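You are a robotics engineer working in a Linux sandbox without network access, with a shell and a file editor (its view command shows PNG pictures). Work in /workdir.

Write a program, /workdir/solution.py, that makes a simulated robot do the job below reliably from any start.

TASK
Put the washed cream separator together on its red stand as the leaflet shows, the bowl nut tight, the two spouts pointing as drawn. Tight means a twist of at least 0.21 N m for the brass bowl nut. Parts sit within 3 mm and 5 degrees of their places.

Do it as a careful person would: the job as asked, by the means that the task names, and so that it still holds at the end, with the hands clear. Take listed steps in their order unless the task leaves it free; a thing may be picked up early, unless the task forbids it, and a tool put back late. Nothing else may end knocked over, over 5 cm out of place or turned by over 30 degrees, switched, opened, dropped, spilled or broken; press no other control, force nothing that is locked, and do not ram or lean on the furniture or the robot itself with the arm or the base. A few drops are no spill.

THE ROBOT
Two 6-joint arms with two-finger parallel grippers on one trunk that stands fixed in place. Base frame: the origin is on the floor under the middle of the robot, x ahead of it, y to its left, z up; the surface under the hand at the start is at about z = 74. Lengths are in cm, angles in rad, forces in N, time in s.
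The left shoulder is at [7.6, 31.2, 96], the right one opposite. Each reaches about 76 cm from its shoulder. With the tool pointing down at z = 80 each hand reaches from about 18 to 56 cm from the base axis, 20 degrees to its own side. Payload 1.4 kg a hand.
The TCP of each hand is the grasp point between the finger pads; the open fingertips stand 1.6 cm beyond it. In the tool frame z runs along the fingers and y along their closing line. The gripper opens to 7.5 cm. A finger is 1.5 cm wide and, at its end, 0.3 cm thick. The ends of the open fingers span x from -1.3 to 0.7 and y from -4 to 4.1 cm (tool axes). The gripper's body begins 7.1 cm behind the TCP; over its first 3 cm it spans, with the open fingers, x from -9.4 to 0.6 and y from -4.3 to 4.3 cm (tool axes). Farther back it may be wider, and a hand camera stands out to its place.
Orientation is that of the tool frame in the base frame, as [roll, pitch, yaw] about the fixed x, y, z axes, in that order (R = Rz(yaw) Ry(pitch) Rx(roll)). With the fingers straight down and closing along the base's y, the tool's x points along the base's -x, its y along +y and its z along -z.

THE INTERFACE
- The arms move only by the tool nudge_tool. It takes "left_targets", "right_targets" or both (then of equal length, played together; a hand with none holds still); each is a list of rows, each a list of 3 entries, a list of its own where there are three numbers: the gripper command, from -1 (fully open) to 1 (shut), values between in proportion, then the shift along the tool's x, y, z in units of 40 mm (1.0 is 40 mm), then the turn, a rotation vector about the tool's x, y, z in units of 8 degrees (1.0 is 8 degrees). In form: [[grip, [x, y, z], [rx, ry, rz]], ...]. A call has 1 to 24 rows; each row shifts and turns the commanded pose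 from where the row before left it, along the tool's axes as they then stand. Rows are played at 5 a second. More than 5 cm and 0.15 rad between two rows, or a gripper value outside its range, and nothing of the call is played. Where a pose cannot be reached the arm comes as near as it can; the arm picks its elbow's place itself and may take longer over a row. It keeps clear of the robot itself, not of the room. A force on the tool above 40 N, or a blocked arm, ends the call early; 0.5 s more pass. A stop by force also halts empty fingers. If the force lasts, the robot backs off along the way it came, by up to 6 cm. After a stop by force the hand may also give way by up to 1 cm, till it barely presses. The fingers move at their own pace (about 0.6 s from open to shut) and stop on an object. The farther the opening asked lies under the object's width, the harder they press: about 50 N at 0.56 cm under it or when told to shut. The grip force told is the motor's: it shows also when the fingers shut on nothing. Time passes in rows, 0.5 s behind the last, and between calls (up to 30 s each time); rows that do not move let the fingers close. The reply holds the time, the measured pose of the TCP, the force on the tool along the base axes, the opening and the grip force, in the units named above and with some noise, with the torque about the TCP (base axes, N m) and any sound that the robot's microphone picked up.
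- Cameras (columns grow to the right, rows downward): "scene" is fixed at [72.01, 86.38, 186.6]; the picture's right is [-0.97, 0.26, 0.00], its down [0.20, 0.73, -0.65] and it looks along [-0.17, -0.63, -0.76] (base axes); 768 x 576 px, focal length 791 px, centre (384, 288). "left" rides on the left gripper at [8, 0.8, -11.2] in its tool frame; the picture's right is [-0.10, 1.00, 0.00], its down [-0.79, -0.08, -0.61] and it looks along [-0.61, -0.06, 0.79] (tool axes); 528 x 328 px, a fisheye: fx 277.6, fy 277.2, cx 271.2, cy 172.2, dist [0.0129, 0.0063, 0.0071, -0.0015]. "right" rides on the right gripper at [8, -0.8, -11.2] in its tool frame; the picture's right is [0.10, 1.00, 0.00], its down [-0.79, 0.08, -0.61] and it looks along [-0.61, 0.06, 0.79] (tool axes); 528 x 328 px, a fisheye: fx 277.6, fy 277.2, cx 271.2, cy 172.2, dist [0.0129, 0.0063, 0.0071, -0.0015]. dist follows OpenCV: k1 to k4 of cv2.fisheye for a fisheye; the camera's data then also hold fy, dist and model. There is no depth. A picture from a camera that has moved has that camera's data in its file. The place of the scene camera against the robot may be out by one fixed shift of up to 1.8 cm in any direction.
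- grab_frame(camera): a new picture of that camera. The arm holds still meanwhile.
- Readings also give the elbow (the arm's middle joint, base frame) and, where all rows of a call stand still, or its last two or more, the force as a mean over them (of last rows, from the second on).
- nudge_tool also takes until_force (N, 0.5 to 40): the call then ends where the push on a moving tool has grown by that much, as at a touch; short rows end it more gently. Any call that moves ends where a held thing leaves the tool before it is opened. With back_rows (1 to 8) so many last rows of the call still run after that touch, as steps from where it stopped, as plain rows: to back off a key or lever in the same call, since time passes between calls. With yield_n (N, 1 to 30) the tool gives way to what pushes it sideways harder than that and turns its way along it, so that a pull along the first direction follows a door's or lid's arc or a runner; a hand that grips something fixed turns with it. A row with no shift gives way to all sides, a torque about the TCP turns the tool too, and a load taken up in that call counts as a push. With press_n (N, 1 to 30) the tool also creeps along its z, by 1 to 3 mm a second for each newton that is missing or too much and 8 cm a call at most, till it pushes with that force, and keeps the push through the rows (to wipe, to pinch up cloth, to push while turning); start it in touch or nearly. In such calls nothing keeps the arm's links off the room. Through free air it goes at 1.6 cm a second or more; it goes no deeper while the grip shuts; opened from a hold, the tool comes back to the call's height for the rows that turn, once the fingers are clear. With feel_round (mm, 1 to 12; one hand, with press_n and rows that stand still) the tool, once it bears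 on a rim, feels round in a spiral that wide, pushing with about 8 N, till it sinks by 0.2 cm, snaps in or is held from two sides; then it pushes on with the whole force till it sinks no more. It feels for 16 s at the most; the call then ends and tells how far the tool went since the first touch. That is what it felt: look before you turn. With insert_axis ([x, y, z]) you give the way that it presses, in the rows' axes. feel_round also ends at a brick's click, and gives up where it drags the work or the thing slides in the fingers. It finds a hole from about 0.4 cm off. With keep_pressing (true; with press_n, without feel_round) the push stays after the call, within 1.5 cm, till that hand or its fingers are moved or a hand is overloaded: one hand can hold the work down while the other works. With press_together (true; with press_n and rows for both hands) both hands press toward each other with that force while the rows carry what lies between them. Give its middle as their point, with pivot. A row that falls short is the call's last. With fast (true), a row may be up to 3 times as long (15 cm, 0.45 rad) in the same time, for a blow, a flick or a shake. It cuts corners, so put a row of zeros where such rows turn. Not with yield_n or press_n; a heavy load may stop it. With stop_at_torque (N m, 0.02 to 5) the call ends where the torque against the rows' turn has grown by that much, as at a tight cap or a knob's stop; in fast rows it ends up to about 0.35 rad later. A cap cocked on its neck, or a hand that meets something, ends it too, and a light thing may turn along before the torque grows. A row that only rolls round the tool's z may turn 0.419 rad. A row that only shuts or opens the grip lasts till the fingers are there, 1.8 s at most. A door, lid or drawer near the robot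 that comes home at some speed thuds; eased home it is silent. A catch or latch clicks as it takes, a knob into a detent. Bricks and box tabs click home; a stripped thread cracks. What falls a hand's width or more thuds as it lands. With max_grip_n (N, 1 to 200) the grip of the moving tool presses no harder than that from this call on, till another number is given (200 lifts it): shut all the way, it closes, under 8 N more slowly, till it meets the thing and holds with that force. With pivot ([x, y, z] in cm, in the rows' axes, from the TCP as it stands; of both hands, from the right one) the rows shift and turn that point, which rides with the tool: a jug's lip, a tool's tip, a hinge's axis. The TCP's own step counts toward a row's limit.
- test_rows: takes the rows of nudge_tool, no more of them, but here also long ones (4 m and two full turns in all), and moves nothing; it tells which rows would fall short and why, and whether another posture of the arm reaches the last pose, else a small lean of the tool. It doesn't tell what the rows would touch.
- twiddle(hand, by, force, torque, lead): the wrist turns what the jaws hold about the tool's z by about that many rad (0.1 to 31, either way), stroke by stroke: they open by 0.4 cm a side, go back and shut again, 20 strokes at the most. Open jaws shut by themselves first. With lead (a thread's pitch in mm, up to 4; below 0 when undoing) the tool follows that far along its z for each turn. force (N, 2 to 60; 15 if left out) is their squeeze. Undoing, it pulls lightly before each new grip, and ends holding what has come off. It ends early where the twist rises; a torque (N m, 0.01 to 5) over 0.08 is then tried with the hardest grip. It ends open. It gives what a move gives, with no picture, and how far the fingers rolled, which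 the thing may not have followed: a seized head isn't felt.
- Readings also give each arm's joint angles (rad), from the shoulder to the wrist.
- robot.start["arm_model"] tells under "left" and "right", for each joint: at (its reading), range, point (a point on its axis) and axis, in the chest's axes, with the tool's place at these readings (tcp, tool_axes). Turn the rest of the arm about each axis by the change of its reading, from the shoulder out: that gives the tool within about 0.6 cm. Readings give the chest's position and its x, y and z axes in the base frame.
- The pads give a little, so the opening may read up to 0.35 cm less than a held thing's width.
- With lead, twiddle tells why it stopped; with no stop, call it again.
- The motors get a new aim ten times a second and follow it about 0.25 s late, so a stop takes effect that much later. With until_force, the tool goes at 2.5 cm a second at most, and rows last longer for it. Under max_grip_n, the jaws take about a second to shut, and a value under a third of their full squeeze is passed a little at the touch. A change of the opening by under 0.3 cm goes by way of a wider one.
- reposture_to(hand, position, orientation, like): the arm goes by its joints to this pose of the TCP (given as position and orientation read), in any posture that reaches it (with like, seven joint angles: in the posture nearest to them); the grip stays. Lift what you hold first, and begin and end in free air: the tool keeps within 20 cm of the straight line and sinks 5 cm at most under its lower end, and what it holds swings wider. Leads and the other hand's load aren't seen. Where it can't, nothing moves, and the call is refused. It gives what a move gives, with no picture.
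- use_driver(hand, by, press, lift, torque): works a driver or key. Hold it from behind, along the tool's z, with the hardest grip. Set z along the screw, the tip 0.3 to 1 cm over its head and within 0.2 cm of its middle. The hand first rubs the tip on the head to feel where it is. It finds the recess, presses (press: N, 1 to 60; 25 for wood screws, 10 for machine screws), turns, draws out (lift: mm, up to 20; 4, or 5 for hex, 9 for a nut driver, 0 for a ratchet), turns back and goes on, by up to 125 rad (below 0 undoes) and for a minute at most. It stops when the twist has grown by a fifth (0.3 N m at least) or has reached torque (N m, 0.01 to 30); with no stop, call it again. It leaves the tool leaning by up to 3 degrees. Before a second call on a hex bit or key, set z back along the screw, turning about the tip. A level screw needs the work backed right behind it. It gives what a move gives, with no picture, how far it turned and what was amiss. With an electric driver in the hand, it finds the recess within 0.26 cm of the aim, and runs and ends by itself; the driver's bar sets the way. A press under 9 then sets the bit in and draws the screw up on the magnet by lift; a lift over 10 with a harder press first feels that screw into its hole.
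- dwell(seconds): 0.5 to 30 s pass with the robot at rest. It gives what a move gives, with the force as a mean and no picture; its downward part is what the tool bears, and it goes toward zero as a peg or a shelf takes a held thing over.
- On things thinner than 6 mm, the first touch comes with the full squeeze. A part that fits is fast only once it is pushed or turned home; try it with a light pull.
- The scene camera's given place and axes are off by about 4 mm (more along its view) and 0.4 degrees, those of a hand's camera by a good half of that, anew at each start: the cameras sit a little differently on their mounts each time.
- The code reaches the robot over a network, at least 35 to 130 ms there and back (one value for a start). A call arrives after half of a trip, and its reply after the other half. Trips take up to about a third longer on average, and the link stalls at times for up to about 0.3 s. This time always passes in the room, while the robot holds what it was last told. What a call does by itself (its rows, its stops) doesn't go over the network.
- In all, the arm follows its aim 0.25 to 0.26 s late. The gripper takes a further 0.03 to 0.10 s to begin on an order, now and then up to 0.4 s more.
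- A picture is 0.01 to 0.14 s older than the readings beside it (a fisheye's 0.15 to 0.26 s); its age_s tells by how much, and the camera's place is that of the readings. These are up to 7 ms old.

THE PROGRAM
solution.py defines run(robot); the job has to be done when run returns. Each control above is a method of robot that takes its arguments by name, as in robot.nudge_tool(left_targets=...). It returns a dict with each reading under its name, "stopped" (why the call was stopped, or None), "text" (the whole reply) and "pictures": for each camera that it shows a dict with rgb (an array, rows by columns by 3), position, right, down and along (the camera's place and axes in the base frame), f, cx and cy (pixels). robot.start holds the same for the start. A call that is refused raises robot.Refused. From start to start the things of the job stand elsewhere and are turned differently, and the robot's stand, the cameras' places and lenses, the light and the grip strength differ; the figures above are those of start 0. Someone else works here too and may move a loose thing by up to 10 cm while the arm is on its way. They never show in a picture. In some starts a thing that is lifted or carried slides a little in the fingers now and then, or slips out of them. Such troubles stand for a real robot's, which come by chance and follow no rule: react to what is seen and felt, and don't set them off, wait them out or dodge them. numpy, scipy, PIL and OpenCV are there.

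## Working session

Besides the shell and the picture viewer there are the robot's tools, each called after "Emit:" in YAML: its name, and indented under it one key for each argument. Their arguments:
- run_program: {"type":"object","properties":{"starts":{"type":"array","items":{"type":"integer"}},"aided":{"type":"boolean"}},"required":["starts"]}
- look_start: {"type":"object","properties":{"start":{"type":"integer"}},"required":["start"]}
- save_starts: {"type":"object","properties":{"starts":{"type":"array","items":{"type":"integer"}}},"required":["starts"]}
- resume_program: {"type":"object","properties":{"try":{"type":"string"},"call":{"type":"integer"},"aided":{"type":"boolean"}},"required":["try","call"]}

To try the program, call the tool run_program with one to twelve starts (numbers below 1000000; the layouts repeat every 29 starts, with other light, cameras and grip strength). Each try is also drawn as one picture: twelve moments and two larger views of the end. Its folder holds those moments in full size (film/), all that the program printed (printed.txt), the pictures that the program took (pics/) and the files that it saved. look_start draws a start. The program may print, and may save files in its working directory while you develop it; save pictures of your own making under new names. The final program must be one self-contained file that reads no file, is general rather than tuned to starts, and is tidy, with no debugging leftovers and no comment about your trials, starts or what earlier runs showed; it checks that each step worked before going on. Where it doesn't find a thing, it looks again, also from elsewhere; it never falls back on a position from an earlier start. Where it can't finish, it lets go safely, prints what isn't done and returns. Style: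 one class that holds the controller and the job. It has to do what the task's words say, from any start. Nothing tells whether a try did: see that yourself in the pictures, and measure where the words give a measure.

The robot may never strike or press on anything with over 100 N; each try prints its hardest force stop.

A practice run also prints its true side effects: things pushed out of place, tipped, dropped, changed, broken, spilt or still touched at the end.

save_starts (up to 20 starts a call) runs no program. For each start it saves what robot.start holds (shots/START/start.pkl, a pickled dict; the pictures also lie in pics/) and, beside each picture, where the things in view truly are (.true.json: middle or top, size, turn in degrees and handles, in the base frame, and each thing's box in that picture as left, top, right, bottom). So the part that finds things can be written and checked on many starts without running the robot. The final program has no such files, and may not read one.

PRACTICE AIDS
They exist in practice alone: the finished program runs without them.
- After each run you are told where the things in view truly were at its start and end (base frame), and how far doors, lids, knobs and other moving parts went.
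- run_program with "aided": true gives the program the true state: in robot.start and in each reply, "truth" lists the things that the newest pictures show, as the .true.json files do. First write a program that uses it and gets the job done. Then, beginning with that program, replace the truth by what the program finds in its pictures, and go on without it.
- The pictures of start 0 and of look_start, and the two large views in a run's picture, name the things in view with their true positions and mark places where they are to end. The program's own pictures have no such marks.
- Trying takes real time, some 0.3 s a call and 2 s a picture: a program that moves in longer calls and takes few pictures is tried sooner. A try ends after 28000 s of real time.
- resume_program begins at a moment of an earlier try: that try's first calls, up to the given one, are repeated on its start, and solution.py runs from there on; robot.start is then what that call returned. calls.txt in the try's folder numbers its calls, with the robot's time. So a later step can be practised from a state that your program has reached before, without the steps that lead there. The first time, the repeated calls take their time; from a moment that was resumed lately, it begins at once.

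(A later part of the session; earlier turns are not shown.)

```bash
cd /workdir; cat src/f_motion.py src/e_plan.py
```

```text
    # ------------------------------------------------------------ moving

    def play(self, hand, rows, **guards):
        """Plays rows; True if all of them ran."""
        arm = self.arms[hand]
        for first in range(0, len(rows), 24):
            try:
                self.readings = self.robot.nudge_tool(**{hand + "_targets": rows[first:first + 24]}, **guards)
            except self.robot.Refused as refusal:
                raise Unfinished(f"a move was refused ({refusal})") from refusal
            short = any(words in self.readings["text"] for words in ("out of reach", "would meet"))
            if self.readings["stopped"] or short:
                arm.aim, arm.lead = self.reading(hand), np.zeros(6)
                if arm.held and "left the tool" in self.readings["text"]:
                    arm.emptied = True
                    raise Mishap(f"the {arm.held.kind} has slipped out of the fingers")
                return False
        return True

    def move(self, hand, *legs, pace=3.0, rest=1, lead="none", **guards):
        """Takes the tool along these legs at pace cm a row; a single pose is reached in a straight line.

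        The soft arm trails its command. lead says how far the command is to stay ahead of it:
        "none", "same" as in the last move, or "now" for as far as it is at present.
        """
        arm = self.arms[hand]
        start, rows = self.tool(hand, arm.aim), []
        if lead != "same":
            arm.lead = step_between(self.tool(hand), start) * (lead == "now")
        for leg in legs:
            path = line(start, stepped(leg, arm.lead)) if leg.ndim == 2 else stepped(leg, arm.lead)
            steps = step_between(path[:-1], path[1:])
            offsets = joints_for(hand, path)[0] - self.joints(hand, path)[0]
            # The arm's error follows a change of posture slowly, so such a change gets more rows.
            effort = np.max([np.abs(np.diff(offsets, axis=0)).max(1) / 0.016,
                             norm(steps[:, :3]) / pace,
                             norm(steps[:, 3:]) / 0.12 + 1e-4], 0)
            effort = np.r_[0, np.cumsum(effort)]
            marks = np.interp(np.linspace(0, effort[-1], int(effort[-1] + 2))[1:], effort, np.arange(len(path)))
            index = np.minimum(marks.astype(int), len(steps) - 1)
            poses = stepped(path[index], (marks - index)[:, None] * steps[index])
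            joints = self.joints(hand, poses)[0]
            for aim in arm_chain(hand, joints + np.maximum(LEAST_BEND - joints[:, 2:3], 0) * BEND)[0]:
                row = step_between(np.eye(4), inverse(arm.aim) @ aim)
                parts = int(max(norm(row[:3]) / 4.8, norm(row[3:]) / 0.145)) + 1
                for aim in stepped(arm.aim, np.linspace(0, 1, parts + 1)[1:, None] * step_between(arm.aim, aim)):
                    row = step_between(np.eye(4), inverse(arm.aim) @ aim)
                    rows.append([arm.grip, (row[:3] / 4).tolist(), (row[3:] / (8 * DEG)).tolist()])
                    arm.aim = aim
            start = path[-1]
        return self.play(hand, rows + [[arm.grip, [0, 0, 0], [0, 0, 0]]] * rest, **guards)

    def miss(self, hand, goal):
        return step_between(self.tool(hand), goal)

    def settle(self, hand, goal, tolerance=0.07, rounds=4):
        """Corrects the tool's pose until it is this close to the goal, unless that makes it worse."""
        before = np.full(6, 9.0)
        for _ in range(rounds):
            miss = self.miss(hand, goal) * [1, 1, 0.5, 4, 4, 2]
            if not tolerance < norm(miss) < 1.5 * norm(before) + 0.3:
                return
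            stuck = level_gap(miss, before) < 0.3 * norm(before[:2]) and norm(miss[:2]) < 0.3
            self.move(hand, pose(stuck * miss[:3] * [1, 1, 0]) @ goal, pace=0.5, lead="now")
            before = miss

    def push(self, hand, shift, **guards):
        """Shifts the command by a little, wherever the tool is."""
        arm = self.arms[hand]
        row = [arm.grip, (shift @ arm.aim[:3, :3] / 12).tolist(), [0, 0, 0]]
        arm.aim = pose(shift) @ arm.aim
        self.play(hand, [row] * 3, **guards)

    def travel(self, hand, goal, rest=2):
        """Takes the tool round all known obstacles to the goal."""
        for _ in range(3):
            route = self.route(hand, self.tool(hand, self.arms[hand].aim), goal)
            if not route.clear:
                raise Mishap(f"there is no clear way for the {hand} arm")
            if self.move(hand, *route.legs, pace=1.8 if route.risk > 0.7 else 3.0, rest=rest):
                return
            if self.readings["stopped"]:
                break
        raise Mishap(f"the {hand} arm stopped on its way")

    def open_to(self, hand, width):
        self.arms[hand].grip = float(np.clip(1 - width / 3.75, -1, 1))
        self.play(hand, [[self.arms[hand].grip, [0, 0, 0], [0, 0, 0]]])

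    def shut(self, hand, force):
        self.arms[hand].grip = 1.0
        self.play(hand, [[1.0, [0, 0, 0], [0, 0, 0]]] * 2, max_grip_n=force)

    def around(self, hand, swing, reach, height, tilt):
        """A tool pose in the arm's own plane; swing counts outward from straight ahead."""
        place = arm_base(hand) * [1, 1, 0] + reach * heading(swing * SIDE[hand]) + height * UP
        return pose(place, tool_axes(swing * SIDE[hand], tilt))

    def park(self, hand):
        goal = self.around(hand, 65 * DEG, 26, 100, 8 * DEG)
        if norm(self.miss(hand, goal)[:3]) > 4:
            self.arms[hand].grip = -1.0
            self.travel(hand, goal)

    # ------------------------------------------------------------ planning

    def gaps(self, points, but=None, table=True):
        """How far points are from the things, their rests and the table."""
        x, y, z = points.reshape(-1, 3).T.copy()
        gaps = z - (TABLE if table else 0)
        standing = [thing for thing in self.standing() if thing is not but]
        for shape, place in [(thing.shape, self.place(thing)) for thing in standing] + self.all_rests():
            near = np.flatnonzero((np.abs(y - place[1]) < shape.radius + 7) & (z < place[2] + shape.height + 7))
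            radii = np.hypot(x[near] - place[0], y[near] - place[1])
            gaps[near] = np.minimum(gaps[near], gap_to(shape, radii, z[near] - place[2]))
        gaps = gaps.reshape(points.shape[:-1])
        for thing in standing:
            if thing.kind in PIPES:
                axis, radius = PIPES[thing.kind]
                gaps = np.minimum(gaps, gap_to_spheres(points, transform(self.thing_pose(thing), axis), radius))
        return gaps

    def risk(self, hand, tools, opening, carrying=False, alone=False):
        """How close each pose comes to the arm's limits or to an obstacle: 0 is well clear, 1 just passable."""
        joints, spare = self.joints(hand, tools, rounds=4)
        margin = np.minimum(joints - JOINT_LOW, JOINT_HIGH - joints).min(-1)
        risk = np.max([closeness(margin, 0.05, 0.3), closeness(joints[..., 2], LEAST_BEND + 0.1, 0.8),
                       closeness(spare, 0.8, 3)], 0)
        reachable = risk < 2
        tools, arm, other = tools[reachable], self.arms[hand], OTHER[hand]
        centres, radii, is_finger = arm_spheres(hand, tools, opening)
        least, ample = np.where(is_finger, 0.03, 0.5), np.where(is_finger, 0.4, 2.0)
        if carrying is not False:
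            least, ample = least + 0.4, ample + 2.5
        if carrying:
            load = transform(tools @ self.hold(hand), outer_points(arm.held.kind))
            centres = np.concatenate([centres, load], -2)
            radii, least, ample = (np.pad(v, (0, load.shape[-2]), constant_values=fill)
                                   for v, fill in ((radii, 0.2), (least, 0.4), (ample, 3)))
        outside = norm(np.maximum(np.maximum(PLATFORM[0] - centres, centres - PLATFORM[1]), 0))
        own_root = (level_gap(centres, arm_base(hand)) - radii)[..., radii < ARM_RADIUS]
        terms = [closeness(self.gaps(centres) - radii, least, ample).max(-1, initial=0),
                 closeness(outside - radii, 0, 2).max(-1, initial=0), closeness(own_root, 8.5, 12).max(-1, initial=0),
                 risk[reachable]]
        if not alone:
            terms.append(crowding(centres, radii, arm_spheres(other, self.tool(other), self.width(other))))
        risk[reachable] = np.max(terms, 0)
        return risk

    def target(self, step, spot=None):
        """Where a step's part is to go: onto its carrier, or for the time being onto a spot of the table."""
        stand = self.named("stand")[0]
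        target = Record(**vars(step), step=step, spot=spot, carrier=(self.named(step.onto) or [stand])[0],
                        yaw=None if step.turn is None else stand.yaw + step.turn)
        if spot is not None:
            target.seat, target.drop = spot[2] - TABLE, max(0.1, step.drop)
            target.gates = (max(RESTS[step.kind].height if step.kind in RESTS else 0, target.seat + 1),)
            target.carrier, target.yaw, target.snug = None, None, False
        target.heights = TABLE + np.array([target.seat + target.drop, target.gates[0] + 2])
        return target

    def centre(self, target):
        return self.place(target.carrier) if target.carrier else target.spot

    def station_cost(self, hand, centre, heights, turns, grips, opening):
        """What it costs to have a part at these heights over centre, for each of its turns and each grip."""
        places = np.array([(*centre[:2], height) for height in heights])
        tools = pose(places[:, None, None], spin(turns[:, None] * UP)[:, None]) @ grips
        risk = self.risk(hand, tools, opening, alone=True).max(0)
        askew = wrap(bearing_of(tools[0]) - azimuth(centre - arm_base(hand)))
        blind = behind_convex(PLATFORM_FACES, transform(tools[-1], HAND_CAMERA).reshape(-1, 3), places[0])
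        return penalty(risk) + 0.08 * askew ** 2 + 1.5 * blind.reshape(risk.shape)

    def plan(self, thing, target):
        """The best hand and grip with which to take a thing to a target, and which way the hand then points."""
        place, best = self.place(thing), Record(cost=np.inf)
        turn = 0.0 if target.yaw is None else target.yaw - thing.yaw
        left_to_turn = np.abs(wrap(BEARINGS - BEARINGS[:, None]))[..., None] * (target.yaw is not None)
        for short in (0.0, 1.0, 2.0, 3.0):
            for hand, way in product(HANDS, GRIPS[thing.kind]):
                dislike = 0.5 * short + way.dislike * (0.3 if way.wall and not target.carrier else 1)
                if short > way.wall / 1.8 or dislike > best.cost or level_gap(place, arm_base(hand)) > 82:
                    continue
                grips = grip_poses(way)
                rise = max(lift_for(thing), thing.shape.height - way.floor + 1)
                taking = self.station_cost(hand, place, place[2] + np.array([0, rise]), BEARINGS,
                                           grip_poses(way, short), way.opening)
                putting = self.station_cost(hand, self.centre(target), target.heights, BEARINGS + turn, grips,
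                                            way.opening)
                for failure in self.failures:
                    if (failure.thing.kind, failure.hand) == (thing.kind, hand):
                        taking += 0.4 * (np.abs(wrap(BEARINGS - failure.bearing)) < 15 * DEG)[:, None]
                tilts = np.resize(TILTS, len(grips))
                costs = (taking[:, None] + putting + 0.4 * (tilts - 30 * DEG) ** 2 + 1.5 * (tilts > way.steepest)
                         + dislike + 0.5 * (left_to_turn > 0.01) + 0.6 * left_to_turn)
                bearing, _, index = np.unravel_index(costs.argmin(), costs.shape)
                if costs.min() < best.cost:
                    best = Record(cost=costs.min(), hand=hand, thing=thing, way=way, bearing=BEARINGS[bearing],
                                  short=short, approach=grip_poses(way, short)[index], grip=grips[index])
            if best.cost < 2:
                break
        return best

    def free_spots(self, thing):
        """Spots of bare table with room for this thing and the fingers, the handiest first."""
        self.note_bare_table(self.look("scene"))
        bare = np.pad(self.bare_table.reshape(SPOT_GRID).astype(np.uint8), 1)
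        room = cv2.distanceTransform(bare, cv2.DIST_L2, 0)[1:-1, 1:-1].ravel() - thing.shape.radius
        span = np.hypot(*outer_points(thing.kind)[:, :2].T).max()
        clearance = np.min([self.gaps(SPOTS + height * UP, thing, table=False) for height in (1, 4)], 0) - span
        reach = np.array([np.abs(level_gap(SPOTS, arm_base(hand)) - 42) for hand in HANDS])
        costs = reach.min(0) + 0.2 * reach.max(0) - 2 * np.minimum(clearance, 6)
        spots = []
        for index in np.argsort(costs):
            if room[index] > 1 and clearance[index] > 1.5 and all(level_gap(SPOTS[index], s) > 8 for s in spots):
                spots.append(SPOTS[index])
        return spots[:10]

    def plan_relay(self, thing, step, later, spots):
        """The best of these spots to take a thing to first; later is the scene when its turn comes."""
        best = Record(cost=np.inf)
        for spot in spots:
            twin, target = later.imagined(), self.target(step, spot)
            twin.assume(twin.same(thing), target)
            onward = twin.plan(twin.same(thing), twin.target(step)).cost
            if onward < AWKWARD:
                plan = self.plan(thing, target)
                if plan.cost + onward < best.cost:
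                    best = Record(cost=plan.cost + onward, plan=plan, target=target)
        return best

    def plan_drag(self, thing):
        """The best way to set the shut fingertips on a low part's top and draw it toward an arm."""
        place, best = self.place(thing), Record(risk=np.inf, thing=thing)
        axes = tool_axes(BEARINGS[:, None, None], TILTS[-13:-3, None]) @ spin(np.outer((-30, 0, 30), UP) * DEG)
        for hand in HANDS:
            pull = 4.5 * heading(azimuth(arm_base(hand) - place))
            tools = pose((thing.shape.height + 0.4) * UP + 0.1 * pull, axes.reshape(-1, 3, 3)) @ pose(-FINGERTIP)
            risks = self.risk(hand, pose(place + [0 * UP, 3 * UP, pull])[:, None] @ tools, 0, alone=True).max(0)
            if risks.min() < best.risk and self.gaps(place + pull + UP, thing, table=False) > thing.shape.radius:
                best = Record(risk=risks.min(), thing=thing, hand=hand, tool=tools[risks.argmin()], pull=pull)
        return best

    def best_yaw(self, hand, target):
        """The yaw at which the part, as it lies in the fingers, is best put down, and what that costs."""
        arm = self.arms[hand]
        offsets = np.arange(-180, 180, 5) * DEG
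        costs = self.station_cost(hand, self.centre(target), target.heights, offsets + (target.yaw or 0),
                                  inverse(self.hold(hand))[None], arm.way.opening)[:, 0]
        wishes = (target.yaw is not None) * (0.8 * (np.abs(offsets) > 0.01) + 0.6 * np.abs(offsets))
        best = np.argmin(costs + wishes)
        return offsets[best] + (target.yaw or 0), costs[best]

    def plan_turning(self, base):
        """The best way for one hand to steady the bowl by its flange while the other turns the nut in strokes."""
        best, way, turns = Record(cost=np.inf), GRIPS["nut"][0], spin(BEARINGS[:, None] * UP)[:, None]
        grips = grip_poses(way)[2::2]
        for short, hand in product((0.0, 0.7, 1.4, 2.1), HANDS):
            if best.cost < 3 + short and hand == HANDS[0]:
                break
            holds = pose(self.place(base), turns) @ grip_poses(FLANGE_GRIP, short)[-2:]
            holding = self.risk(OTHER[hand], np.array([holds, holds @ pose(-5 * UP)]), 7.5, alone=True).max(0)
            tools = pose(np.r_[self.place(base)[:2], TABLE + NUT_HOME], turns) @ grips
            turning = self.risk(hand, np.array([tools, raised(tools, 3)]), way.opening, alone=True).max(0)
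            centres, radii, _ = arm_spheres(hand, tools[turning < 1.2], way.opening)
            for hold, risk in zip(holds[holding < 1.5], holding[holding < 1.5]):
                if penalty(risk) + 1.5 * short > best.cost:
                    continue
                risks = turning.copy()
                near = crowding(centres, radii, arm_spheres(OTHER[hand], hold, 7.5))
                risks[turning < 1.2] = np.maximum(turning[turning < 1.2], near)
                for steps in range(2, 13):
                    worst = np.max([np.roll(risks, k, 0) for k in range(steps + 1)], 0)
                    costs = penalty(risk) + 1.5 * short + 2 * penalty(worst) + 12 / steps
                    start, index = np.unravel_index(costs.argmin(), costs.shape)
                    if costs.min() < best.cost:
                        best = Record(cost=costs.min(), hand=hand, hold=pose(-self.place(base)) @ hold,
                                      grip=grips[index], start=BEARINGS[start], stroke=BEARINGS[steps])
        return best

    def route(self, hand, start, goal):
        """The legs of the safest short way between two poses, and its highest risk."""
        base, top = arm_base(hand), max(start[2, 3], goal[2, 3])

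        def drawn_in(end, height, back):
            out = (end[:3, 3] - base) * [1, 1, 0]
            back = np.clip(norm(out) - 30, 0, back)
            return pose((height - end[2, 3]) * UP - back * unit(out)) @ end

        def leg(first, last, swung=False):
            key = first.round(4).tobytes(), last.round(4).tobytes(), swung
            if key not in known:
                poses = sweep(hand, first, last) if swung else line(first, last)
                known[key] = Record(poses=poses, length=leg_length(poses), risks=None)
            return known[key]

        known, routes = {}, []
        for rise, back, manner in product((0, 3, 6, 10, 15), (0, 5, 12, 25, 99), ("slant", "upright", "low")):
            first, last = (drawn_in(end, rise + (min(top, max(end[2, 3], 98)) if manner == "low" else top), back)
                           for end in (start, goal))
            over_start, over_goal = (drawn_in(end, top + rise if manner == "upright" else end[2, 3], 0)
                                     for end in (start, goal))
            middle = leg(first, last, back == 99)
            legs = [leg(start, over_start), leg(over_start, first), middle, leg(last, over_goal), leg(over_goal, goal)]
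            routes.append([part for part in legs if part.length > 0.01] or [middle])
        best = Record(cost=np.inf)
        for legs in sorted(routes, key=lambda legs: sum(part.length for part in legs)):
            cost = 0.05 * sum(part.length for part in legs)
            for part in sorted(legs, key=lambda part: (part.risks is None, part.length)):
                if part.risks is None and cost < best.cost:
                    part.risks = self.risk_under_way(hand, part.poses[::int(np.clip(36 / (part.length + 0.1), 1, 4))])
                cost += np.inf if part.risks is None else part.length * penalty(part.risks).mean()
            if cost < best.cost:
                best = Record(cost=cost, legs=[part.poses for part in legs],
                              risk=max(part.risks.max() for part in legs))
        ends = self.risk_under_way(hand, np.array([start, goal])).max()
        if best.risk > max(0.7, min(ends, 1) + 0.02):
            best = self.ease(hand, np.concatenate(best.legs))
        best.clear = best.risk < max(1.2, ends + 0.15)
        return best

    def risk_under_way(self, hand, tools):
        return self.risk(hand, tools, self.width(hand), carrying=self.arms[hand].held and True)

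    def ease(self, hand, poses):
        """Bends a way here and there, in the arm's joints, where that makes it safer."""
        def rate(joints):
            risks = self.risk_under_way(hand, arm_chain(hand, joints)[0])
            lengths = norm(np.diff(joints, axis=-2) * JOINT_LEVERS)
            return lengths * (0.05 + penalty(np.maximum(risks[..., 1:], risks[..., :-1]))), risks

        joints, dice, best = joints_for(hand, poses)[0], np.random.default_rng(len(poses)), Record(cost=np.inf)
        for count in range(60):
            marks = np.r_[0, np.cumsum(norm(np.diff(joints, axis=0) * JOINT_LEVERS))]
            even = np.linspace(0, marks[-1], int(marks[-1] / 2) + 5)
            joints = vector(*(np.interp(even, marks, angles) for angles in joints.T))
            costs, risks = rate(joints)
            if costs.sum() < best.cost:
                best = Record(cost=costs.sum(), legs=[arm_chain(hand, joints)[0]], risk=risks.max())
            if best.risk < max(0.6 + 0.01 * count, risks[0] + 0.01, risks[-1] + 0.01):
                break
            middle = dice.choice(len(costs), p=costs / costs.sum())
            piece = joints[max(middle - dice.integers(3, 25), 0):middle + dice.integers(4, 25)]
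            bump = np.sin(np.linspace(0, np.pi, len(piece)))[:, None]
            bends = bump * dice.normal(size=(6, 1, 6)) * dice.uniform(0.02, 0.25) * len(piece) / JOINT_LEVERS
            trials = np.array([piece, np.linspace(piece[0], piece[-1], len(piece)), *(piece + bends), *(piece - bends)])
            piece[:] = trials[rate(trials)[0].sum(1).argmin()]
        return best
```

```bash
cd /workdir; cat src/c_filter.py
```

```text
# ---------------------------------------------------------------- the parts and how they go together

def grip(width, opening, floor, band, force, wall=0.0, slant=0.0, steepest=np.pi / 2, dislike=0.0):
    """A way to hold a part: across its middle, or by its wall at the given radius.

    The fingertips end floor above the part's foot, and the pads bear band above them.
    Tilted by more than steepest, the hand's camera sees too little of the part.
    """
    return Record(width=width, opening=opening, floor=floor, band=band, force=force, wall=wall, slant=slant,
                  steepest=steepest, dislike=dislike)


DISC_GRIPS = (grip(5.35, 7, -.6, .7, 12), grip(5.3, 7, .05, .15, 8, dislike=3))
GRIPS = {
    "base": (grip(1.2, 4, 2.2, 1.4, 200), grip(1.2, 4, 5.6, 1.4, 200)),
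    "ring": (grip(6.5, 7.5, .05, .3, 12, steepest=46 * DEG),),
    "holder": (grip(1.78, 4.5, 2.1, 1.1, 20),),
    "silver disc": DISC_GRIPS,
    "brass disc": DISC_GRIPS,
    "hood": (grip(6.4, 7.5, .8, 1, 25), grip(3.38, 5.5, 5.2, .45, 25, dislike=0.3)),
    "nut": (grip(2.86, 4.4, .42, .6, 20),),
    "white spout": (grip(.32, 1.5, 5.1, .9, 200, wall=5.64), grip(.32, 4, 5.55, .6, 200, wall=5.64, dislike=6)),
    "yellow spout": (grip(.32, 2, 1.9, 1.2, 200, wall=5.64), grip(.32, 4, 2.95, .6, 200, wall=5.64, dislike=6)),
    "chamber": (grip(.32, 2, 1.7, 1.1, 200, wall=5.64), grip(.32, 4, 2.55, .6, 200, wall=5.64, dislike=6)),
    "float": (grip(5.2, 6.6, .85, .65, 15),),
    "tank": (grip(.25, 2.2, 6.2, 1.3, 200, wall=8.25, slant=10.5 * DEG),),
    "plug": (grip(2.16, 4, 7.7, 1, 25, steepest=46 * DEG),),
}
FLANGE_GRIP = grip(6.9, 7.5, .05, .6, 200)
FINGERTIP = np.array([0.5, 0.0, 1.6])
NUT_HOME, NUT_PITCH, NUT_TWIST, NUT_GRIP = 15.1, 0.15, 0.42, 54


def fitting(kind, onto, gates, seat, drop=0.0, turn=None, snug=False, rise=0.3):
    """One step of the leaflet. Heights are those of the part's foot over the table.

    At each gate the part begins to pass something; it is let go drop above its seat.
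    turn is the direction of its pipe, counted from that of the stand's label.
    A snug part has to be worked into its seat. Seated, it seems to stand too high by rise at the most.
    """
    return Record(kind=kind, onto=onto, gates=gates, seat=seat, drop=drop, turn=turn, snug=snug, rise=rise)


LEAFLET = (
    fitting("base", "stand", (8.8,), 7.8),
    fitting("ring", "base", (16.6, 9.0), 8.6, snug=True),
    fitting("holder", "base", (16.6, 14.8), 9.0, rise=0.36),
    *(fitting("silver disc", "base", (16.6, 14.8, 11.9), 9.0 + 0.385 * n, drop=0.5, rise=0.75) for n in range(1, 7)),
    fitting("brass disc", "base", (16.6, 14.8), 11.7, drop=0.5, rise=0.75),
    fitting("hood", "base", (16.6, 11.8), 9.1),
    fitting("nut", "base", (16.6,), 16.0),
    fitting("white spout", "stand", (16.6, 7.6), 7.0, drop=0.1, turn=-90 * DEG),
    fitting("yellow spout", "white spout", (16.6, 13.6), 13.0, drop=0.1, turn=90 * DEG),
    fitting("chamber", "yellow spout", (17.0,), 16.4, drop=0.1),
    fitting("float", "chamber", (20.0, 18.1), 17.4, drop=0.1),
    fitting("tank", "chamber", (20.0,), 19.4, drop=0.1),
    fitting("plug", "tank", (27.9, 22.3), 20.4, drop=0.1),
)
NEEDED = Counter(["stand"] + [step.kind for step in LEAFLET])
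INNER_PARTS = ("holder", "silver disc", "brass disc")
STACKED_PARTS = ("white spout", "yellow spout", "chamber", "tank")
LARGE_PARTS = (*STACKED_PARTS, "base", "plug")
AWKWARD, IMPOSSIBLE = 3.0, 15.0
TILTS = np.r_[-24, -12, 0:45:5, 45:78:2.5] * DEG
BEARINGS = np.arange(36) * 10 * DEG
LOOKOUTS = (((0, 22, 24), (-35, 18, 30), (0, 3, 30), (40, 18, 30)), ((15, 30, 12), (-20, 25, 15), (55, 20, 20)))


def grip_poses(way, short=0.0):
    """The tool in a part's frame for each tilt (and side of a wall), stopping short of its middle by so much."""
    slope = np.tan(TILTS) + 1e-6
    behind = np.minimum(way.band * slope, 2.2)
    ahead = np.minimum(way.band / np.abs(slope), np.cos(TILTS) + (way.band - np.sin(TILTS)) * np.tan(42 * DEG - TILTS))
    tips = vector((behind - ahead) / 2 + 0.23 * slope * bool(way.wall), 0, np.maximum(-np.sin(TILTS), 0) - way.band)
    aside = np.sqrt(max(way.wall ** 2 - short ** 2, 0))
    return np.concatenate([pose([-short, side * aside, way.floor + way.band], spin([-side * way.slant, 0, 0]))
                           @ pose(tips, tool_axes(0, TILTS)) @ pose(-FINGERTIP)
                           for side in ((-1, 1) if way.wall else (0,))])


def lift_for(thing):
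    """How far a thing has to rise to come clear of what it lies on."""
    if thing.fitted:
        return thing.fitted.gates[0] + 2 - thing.fitted.seat
    return max(RESTS[thing.kind].height - LOOKS[thing.kind].foot + 1 if thing.kind in RESTS else 0, 2.5)


class Mishap(Exception):
    """A step went wrong and has to be tried again."""


class Unfinished(Exception):
    """The job cannot be finished."""


# ---------------------------------------------------------------- the robot and its job

# The filter's state: for each arm its joint errors, the tilt of its root, the error of its camera's
# mount, a slack that changes from place to place, and how far a held part has slid in its fingers;
# then the fixed camera's error; then the places of the things.
ARM_SPREAD = np.r_[[1.0 * DEG] * 3, [3 * DEG] * 3, 0, .003, .003, .012, .012, 0, [2.0] * 3, [.4 * DEG] * 3,
                   [.25] * 3, [.3 * DEG] * 3, [.08] * 3, [.13 * DEG] * 3, [0] * 6]
SHIFT, ROOT, MOUNT, SLACK, SLIDE = slice(12, 15), slice(15, 18), slice(18, 24), slice(24, 30), slice(30, 36)
STATE = {"left": slice(0, 36), "right": slice(36, 72), "scene": slice(72, 78)}
SLIDE_SPREAD = np.array([0.2, 0.12, 0.2, 2 * DEG, 4 * DEG, 2 * DEG])
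SCENE_SPREAD = np.r_[[1.0] * 3, [.45 * DEG] * 3]


class Assembler:
    """Finds the parts, moves the arms and puts the separator together."""

    def __init__(self, robot):
        self.robot = robot
        self.readings = robot.start
        self.state = np.zeros(STATE["scene"].stop)
        self.spread = np.diag(np.r_[ARM_SPREAD, ARM_SPREAD, SCENE_SPREAD] ** 2)
        self.things = []
        self.rests = []
        self.failures = []
        self.bare_table = np.zeros(len(SPOTS), bool)
        self.arms = {}
        for hand in HANDS:
            reading = self.reading(hand)
            mount = inverse(reading) @ picture_pose(robot.start["pictures"][hand])
            self.arms[hand] = Record(aim=reading, lead=np.zeros(6), grip=-1.0, mount=mount, looked_from=reading,
                                     held=None, grasp=None, way=None, hold_seen=False, emptied=False)
            # However the joints are off, the fingertips lie close to where they are read.
            nudged = self.tool(hand, errors=1e-4 * np.eye(len(ARM_SPREAD)))
            slopes = np.zeros((3, len(self.state)))
            slopes[:, STATE[hand]] = step_between(reading, nudged)[:, :3].T / 1e-4
            doubt = slopes @ self.spread @ slopes.T + 0.7 ** 2 * np.eye(3)
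            self.spread -= self.spread @ slopes.T @ np.linalg.solve(doubt, slopes @ self.spread)

    # ------------------------------------------------------------ where things are

    def reading(self, hand):
        axes = Rotation.from_euler("xyz", self.readings[hand + "_orientation"]).as_matrix()
        return pose(self.readings[hand + "_position"], axes)

    def width(self, hand):
        return self.readings[hand + "_width"]

    def tool(self, hand, reading=None, errors=None):
        """Where the tool truly is when it reads so."""
        reading = self.reading(hand) if reading is None else reading
        errors = self.state[STATE[hand]] if errors is None else errors
        joints = joints_for(hand, reading)[0]
        bent = arm_chain(hand, joints + joint_errors(hand, joints, errors))[0]
        root = pose(arm_base(hand), spin(errors[..., ROOT])) @ pose(-arm_base(hand))
        return stepped(root @ bent, errors[..., SLACK])

    def joints(self, hand, tool, rounds=12):
        """The joint readings that truly bring the tool to this pose, and the spare reach."""
        errors = self.state[STATE[hand]]
        tool = pose(arm_base(hand), spin(-errors[ROOT])) @ pose(-arm_base(hand)) @ stepped(tool, -errors[SLACK])
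        true, spare = joints_for(hand, tool)
        joints, shifted_spare = joints_for(hand, pose(-errors[SHIFT]) @ tool)
        joints = joints - errors[:6]
        for _ in range(rounds):
            joints[..., 2] = np.maximum(joints[..., 2], 0.2)
            joints += 0.7 * (true - joints - joint_errors(hand, joints, errors))
        return joints, np.minimum(spare, 2 * shifted_spare - spare)

    def camera_pose(self, view, errors=None):
        errors = self.state[STATE[view.camera]] if errors is None else errors
        if view.camera == "scene":
            return stepped(view.given, errors)
        mount = self.arms[view.camera].mount
        return self.tool(view.camera, view.given @ inverse(mount), errors) @ stepped(mount, errors[..., MOUNT])

    def named(self, kind):
        return [thing for thing in self.things if thing.kind == kind]

    def same(self, thing):
        """This record's own entry for a thing out of an imagined scene, or the other way round."""
        return next(other for other in self.things if other.slot == thing.slot)

    def waiting(self, kind):
        """The things of this kind that are still to be fitted, the nearest first."""
        return sorted((thing for thing in self.named(kind) if not thing.fitted),
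                      key=lambda thing: min(level_gap(self.place(thing), arm_base(hand)) for hand in HANDS))

    def holder(self, thing):
        return next((hand for hand in HANDS if self.arms[hand].held is thing), None)

    def standing(self):
        return [thing for thing in self.things if not self.holder(thing)]

    def place(self, thing):
        return self.state[thing.slot]

    def hold(self, hand, errors=None):
        """The pose of the held part in the tool's frame."""
        errors = self.state[STATE[hand]] if errors is None else errors
        return stepped(np.eye(4), errors[..., SLIDE]) @ self.arms[hand].grasp

    def thing_pose(self, thing):
        """The pose of a thing's foot; its x runs toward its label or pipe."""
        hand = self.holder(thing)
        return self.tool(hand) @ self.hold(hand) if hand else pose(self.place(thing), spin(thing.yaw * UP))

    def fade(self, hand, part, kept, spread):
        """Keeps only this share of what is known about a part of an arm's state, and adds this doubt."""
        slot = np.arange(len(self.state))[STATE[hand]][part]
        self.state[slot] *= kept
        self.spread[slot] *= kept
        self.spread[:, slot] *= kept
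        self.spread[slot, slot] += spread ** 2

    def add_thing(self, kind, place, spread):
        size = len(self.state)
        thing = Record(kind=kind, slot=slice(size, size + 3), shape=SHAPES[kind], yaw=0.0, yaw_doubt=np.pi,
                       votes=0, wobble=0.0, home=place, fitted=None, seated=None, guided=False, tries=0,
                       resting=kind in RESTS and place[2] > TABLE + 1)
        self.state, self.spread = np.pad(self.state, (0, 3)), np.pad(self.spread, (0, 3))
        self.things.append(thing)
        self.set_place(thing, place, spread)
        return thing

    def forget(self, thing):
        self.things = [other for other in self.things if other is not thing]

    def set_place(self, thing, place, spread, carrier=None):
        """Starts a thing's place anew; standing on a carrier, it shares the doubt about that one's place."""
        self.state[thing.slot] = place
        self.spread[thing.slot] = self.spread[carrier.slot] if carrier else 0
        self.spread[:, thing.slot] = self.spread[:, carrier.slot] if carrier else 0
        self.spread[thing.slot, thing.slot] += np.diag(np.square(spread))

    def doubt(self, thing, aside, height=0.0):
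        """Allows for a thing having been shifted by about so much."""
        self.spread[thing.slot, thing.slot] += np.diag([aside, aside, height]) ** 2

    def jostle(self, aside):
        """Allows for the stacked parts having shifted within their play."""
        for thing in self.things:
            if thing.fitted and thing.kind in STACKED_PARTS:
                self.doubt(thing, aside)
                thing.yaw_doubt = np.hypot(thing.yaw_doubt, aside / thing.shape.radius)

    def assume(self, thing, target):
        """Notes that a thing has left its place, and with a target that it now stands there."""
        if thing.resting:
            self.rests.append((RESTS[thing.kind], np.r_[self.place(thing)[:2], TABLE]))
        thing.resting, thing.seated, thing.guided = False, None, False
        thing.fitted = target.step if target and target.carrier else None
        if target:
            doubt = (0.07, 0.07, 0.15) if target.carrier else (0.5, 0.5, 0.15)
            self.set_place(thing, [*self.centre(target)[:2], TABLE + target.seat], doubt, target.carrier)

    def imagined(self):
        """A copy of the scene as it is known, to try out later steps on."""
        twin = copy(self)
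        twin.state, twin.spread, twin.rests = self.state.copy(), self.spread.copy(), list(self.rests)
        twin.things = [copy(thing) for thing in self.things]
        return twin

    def all_rests(self):
        """The shapes and places of the pegs and rails, whether their parts are still on them or not."""
        return self.rests + [(RESTS[t.kind], np.r_[self.place(t)[:2], TABLE]) for t in self.things if t.resting]

    # ------------------------------------------------------------ learning from pictures

    def behind_robot(self, view, points):
        """Which points are out of the picture, or behind the robot."""
        eye = view.pose[:3, 3]
        hidden = ~in_picture(view, project(view, points)) | behind_convex(PLATFORM_FACES, points, eye)
        lengths = norm(points - eye)[:, None]
        for hand, (tool, width) in view.hands.items():
            if hand == view.camera:
                to_tool = inverse(tool)
                hidden |= behind_gripper(width, transform(to_tool, points), transform(to_tool, eye)[0])
            else:
                centres, radii = view.spheres[hand]
                along = (points - eye) / lengths @ (centres - eye).T
                aside = ((centres - eye) ** 2).sum(1) - along ** 2
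                hidden |= ((aside < (radii + 0.3) ** 2) & (along > 0) & (along < lengths)).any(1)
        return hidden

    def hidden(self, view, points, but):
        """Which points are out of sight, not counting what this thing hides."""
        eye, hidden = view.pose[:3, 3], self.behind_robot(view, points)
        others = [other for other in self.things if other is not but]
        heights, radii = np.array([(other.shape.height, other.shape.radius) for other in others]).reshape(-1, 2).T
        frames = np.array([self.thing_pose(other) if self.holder(other) else pose(self.place(other))
                           for other in others]).reshape(-1, 4, 4)
        middles = frames[:, :3, 3] + frames[:, :3, 2] * heights[:, None] / 2 - eye
        near = dot(middles, middles) - (unit(points - eye) @ middles.T) ** 2 < radii ** 2 + heights ** 2 / 4
        for k in np.flatnonzero(near.any(0)):
            chosen, back = near[:, k] & ~hidden, inverse(frames[k])
            hidden[chosen] = behind_turned(others[k].shape, transform(back, points[chosen]), transform(back, eye)[0])
        return hidden

    def tracer(self, view, thing):
        """A function that gives the visible outline of this thing at a pose."""
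        def trace(frame):
            eye = transform(inverse(frame), view.pose[:3, 3])[0]
            points, directions = turned_outline(thing.shape, eye, 3 * norm(eye) / view.focal[0])
            points, directions = transform(frame, points), directions @ frame[:3, :3].T
            seen = ~self.hidden(view, points, thing) & ((points[:, 2] > TABLE + 4.2) | (thing.kind != "plug"))
            return points[seen], directions[seen]
        return trace

    def absorb(self, view, fit, slopes, spread):
        """Updates the filter from a fit whose guess depended on the state by slopes and had this covariance."""
        gain = self.spread @ slopes.T @ np.linalg.inv(spread)
        self.state = self.state + gain @ fit.step
        self.spread = self.spread - gain @ (spread - fit.covariance) @ gain.T
        self.locate(view)

    def locate(self, view):
        """Sets where the camera and the arms were when the picture was taken."""
        view.pose = self.camera_pose(view)
        view.hands = {hand: (self.tool(hand, reading), width) for hand, (reading, width) in view.readings.items()}
        view.spheres = {hand: arm_spheres(hand, *view.hands[hand])[:2] for hand in HANDS}

    def camera_slopes(self, view, point):
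        """How a body at this point seems to shift and turn in the view as the state changes."""
        errors = self.state[STATE[view.camera]]
        moves = step_between(view.pose, self.camera_pose(view, errors + 1e-4 * np.eye(len(errors)))) / 1e-4
        moves[:, :3] += cross(moves[:, 3:], point - view.pose[:3, 3])
        slopes = np.zeros((6, len(self.state)))
        slopes[:, STATE[view.camera]] = -moves.T
        return slopes

    def measure(self, view, thing):
        """Fits a thing's outline near where it is believed to be; None if too little shows or is known."""
        frame, hand = self.thing_pose(thing), self.holder(thing)
        slopes = self.camera_slopes(view, frame[:3, 3])
        if hand:
            errors = self.state[STATE[hand]] + 1e-4 * np.eye(len(ARM_SPREAD))
            nudged = self.tool(hand, errors=errors) @ self.hold(hand, errors)
            slopes[:, STATE[hand]] += step_between(frame, nudged).T / 1e-4
        else:
            slopes[:3, thing.slot] = np.eye(3)
        away = frame[:3, 3] - view.pose[:3, 3]
        depth = 0.01 * away @ away / view.focal[0] / np.sqrt(thing.shape.radius) + 0.002
        noise = np.diag(np.r_[[0.015 + 0.2 * norm(away) / view.focal[0]] * 3,
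                              [0.5 * DEG + thing.wobble] * 2, 0.5 * DEG] ** 2)
        noise[:3, :3] += np.outer(unit(away), unit(away)) * (4 * depth) ** 2
        if hand == view.camera and thing.shape.slender:  # it hardly shows how it swings toward the camera
            _, hinge, _, tcp = view.hands[hand][0][:3].T
            swing = 4 * DEG * np.r_[cross(hinge, frame[:3, 3] - tcp), hinge]
            noise += np.outer(swing, swing)
        spread = slopes @ self.spread @ slopes.T + noise
        across = cross(np.eye(3), unit(away))
        doubt = np.sqrt(np.linalg.eigvalsh(across @ spread[:3, :3] @ across.T)[-1])
        if doubt > 0.5 * thing.shape.radius + 0.3 and thing.kind != "stand" and hand != view.camera:
            return None
        fit = fit_outline(view, self.tracer(view, thing), frame, spread)
        if fit is None or fit.points < (1 + min(doubt, 2)) * (16 if thing.shape.slender else 30):
            return None
        fit.slopes, fit.prior, fit.good = slopes, spread, fit.score > 0.28 + 0.05 * min(doubt, 1) and fit.surprise < 25
        return fit

    def sight(self, view, thing):
        """Looks for a thing where it is believed to be; True if it is there, None if out of sight."""
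        fit = view.fits[thing.slot.start] = self.measure(view, thing)
        if fit and fit.good:
            self.absorb(view, fit, fit.slopes, fit.prior)
        return fit and bool(fit.good)

    def sight_mark(self, view, thing):
        """Measures which way a thing's label or pipe points; True if it shows."""
        frame, eye = self.thing_pose(thing), view.pose[:3, 3]

        def marks(frames):
            eyes = transform(inverse(frames), eye)[:, 0]
            mark = mark_outline(thing.kind, eyes)
            points, _, on, beside = transform(frames, mark)
            hidden = behind_turned(thing.shape, mark[0].reshape(-1, 3), np.repeat(eyes, mark.shape[2], 0))
            shown = ~(hidden | self.hidden(view, points.reshape(-1, 3), thing)).reshape(len(frames), -1)
            return points, mark[1] @ np.swapaxes(frames[:, :3, :3], 1, 2), on, beside, shown

        def trace(frame):
            points, directions, _, _, shown = marks(frame[None])
            return points[shown], directions[shown]

        turns = wrap(np.arange(240) * 1.5 * DEG)
        frames = frame @ pose(axes=spin(turns[:, None] * UP))
        points, directions, on, beside, shown = marks(frames)
        pixels, normals, _ = outline_in(view, points.reshape(-1, 3), directions.reshape(-1, 3))
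        colours = colour_map(view, "brass" if thing.kind == "yellow spout" else "white")
        merits = (edge_strength(view, pixels, normals).reshape(shown.shape)
                  + 0.6 * (sample(colours, project(view, on)) - sample(colours, project(view, beside))))
        merits = (merits * shown).mean(1)
        expected = np.abs(turns) < 3 * thing.yaw_doubt + 4 * DEG
        if shown[0].mean() > 0.7 and merits.max() > merits[expected].max() + 0.25:
            thing.votes = max(thing.votes - 1, 0)
            if thing.votes:
                return False
            thing.yaw_doubt, expected = np.pi, True
        best = np.argmax(merits * expected)
        spread = np.diag(np.r_[[0.04] * 3, 0.4 * DEG, 0.4 * DEG, 3 * DEG] ** 2)
        fit = merits[best] > 0.6 and fit_outline(view, trace, frames[best], spread)
        if not fit or fit.score < 0.35:
            return False
        turn, doubt = wrap(azimuth(fit.pose[:3, 0]) - azimuth(frame[:3, 0])), fit.covariance[5, 5] + (0.6 * DEG) ** 2
        gain = thing.yaw_doubt ** 2 / (thing.yaw_doubt ** 2 + doubt)
        thing.yaw, thing.yaw_doubt = thing.yaw + gain * turn, min(thing.yaw_doubt, np.sqrt(doubt))
        thing.votes = min(thing.votes + 1, 3 if thing.kind in PIPES else 99)  # one view does not outvote several
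        if self.holder(thing):
            self.arms[self.holder(thing)].grasp @= pose(axes=spin(gain * turn * UP))
        return True

    def sight_held(self, view):
        """Measures how the held part lies in the fingers, even if it has slid or swung; True if it is seen there."""
        hand, held = view.camera, self.arms[view.camera].held
        state, spread, best = self.state, self.spread, Record(merit=0, fit=None, state=self.state, spread=self.spread)
        way = self.arms[hand].way
        sinks = np.arange(0, min(2.1, held.shape.height - way.floor if way.floor > 0 else 0.1))
        guesses = [(0, 0, 0.5)] + [(sink, swing, 2) for swing in (0, -16, 16, -34, 34) for sink in sinks]
        for sink, swing, looseness in guesses:
            self.state, self.spread = state.copy(), spread.copy()
            self.state[STATE[hand]][SLIDE] += np.r_[-sink * self.tool(hand)[2, :3], 0, swing * DEG, 0]
            self.fade(hand, SLIDE, 1, looseness * SLIDE_SPREAD)
            fit = self.measure(view, held)
            needed = 0.2 + 0.04 * (looseness + sink) + 0.002 * abs(swing)
            merit = (fit.score - needed) * np.sqrt(fit.points) if fit and fit.good else 0
            if merit > best.merit:
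                best = Record(merit=merit, fit=fit, state=self.state, spread=self.spread)
            if merit and fit.score > 0.45 + 0.05 * looseness:
                break
        self.state, self.spread, view.fits[held.slot.start] = best.state, best.spread, best.fit
        if best.fit:
            self.absorb(view, best.fit, best.fit.slopes, best.fit.prior)
        return bool(best.fit)

    def find_fingers(self, view):
        """Learns from the fingers in the picture how the camera sits on its hand."""
        hand = view.camera
        tool = self.tool(hand)
        points, directions = finger_outline(self.width(hand))
        slopes = self.camera_slopes(view, tool[:3, 3])
        slopes[:, :STATE[hand].start + MOUNT.start] = slopes[:, STATE[hand].start + MOUNT.stop:] = 0
        spread = slopes @ self.spread @ slopes.T + np.diag(np.r_[[0.02] * 3, [0.3 * DEG] * 3] ** 2)
        fit = fit_outline(view, lambda frame: (transform(frame, points), directions @ frame[:3, :3].T), tool, spread)
        if fit.score > 0.3:
            self.absorb(view, fit, slopes, spread)

    def take_view(self, camera, picture=None):
        """Takes a picture; an arm's slack is the less known the farther it has moved."""
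        view = make_view(picture or self.robot.grab_frame(camera=camera)["pictures"][camera])
        view.camera = camera
        view.readings = {hand: (self.reading(hand), self.width(hand)) for hand in HANDS}
        if camera in HANDS:
            arm = self.arms[camera]
            moved = step_between(arm.looked_from, self.reading(camera))
            arm.looked_from = self.reading(camera)
            kept = np.exp(-norm(moved[:3]) / 25 - norm(moved[3:]) - 0.02)
            self.fade(camera, SLACK, kept, np.sqrt(1 - kept ** 2) * ARM_SPREAD[SLACK])
        self.locate(view)
        return view

    def examine(self, view, things):
        """Measures the places of these things, and again if that has shifted the camera far."""
        spread = self.spread
        for _ in range(3):
            self.spread = spread
            self.locate(view)
            before = view.pose
            for thing in sorted(things, key=lambda t: (t.kind != "stand", -t.shape.radius)):
                if norm(self.thing_pose(thing)[:3, 3] - view.pose[:3, 3]) < view.focal[0] / 3.6:
                    view.found[thing.slot.start] = self.sight(view, thing)
            if norm(step_between(before, view.pose)[3:]) < 1.2 * DEG:
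                break
        for thing in things:
            if seen(view, thing) and thing.kind in ("stand", *PIPES):
                self.sight_mark(view, thing)

    def look(self, camera, also=()):
        """Takes a picture and learns from it where arm, held part and the things in view are.

        The inner parts of the bowl look too much alike to serve as landmarks, unless they are asked for.
        """
        view = self.take_view(camera)
        held = self.arms[camera].held if camera in HANDS else None
        if held:
            view.found[held.slot.start] = self.sight_held(view)
        elif camera in HANDS and self.width(camera) > 7.3:
            self.find_fingers(view)
        self.examine(view, [thing for thing in self.things if thing is not held
                            and not (thing.fitted and thing.kind in INNER_PARTS and thing not in also)])
        if held and held.kind in PIPES and seen(view, held):
            self.sight_mark(view, held)
        return view
```

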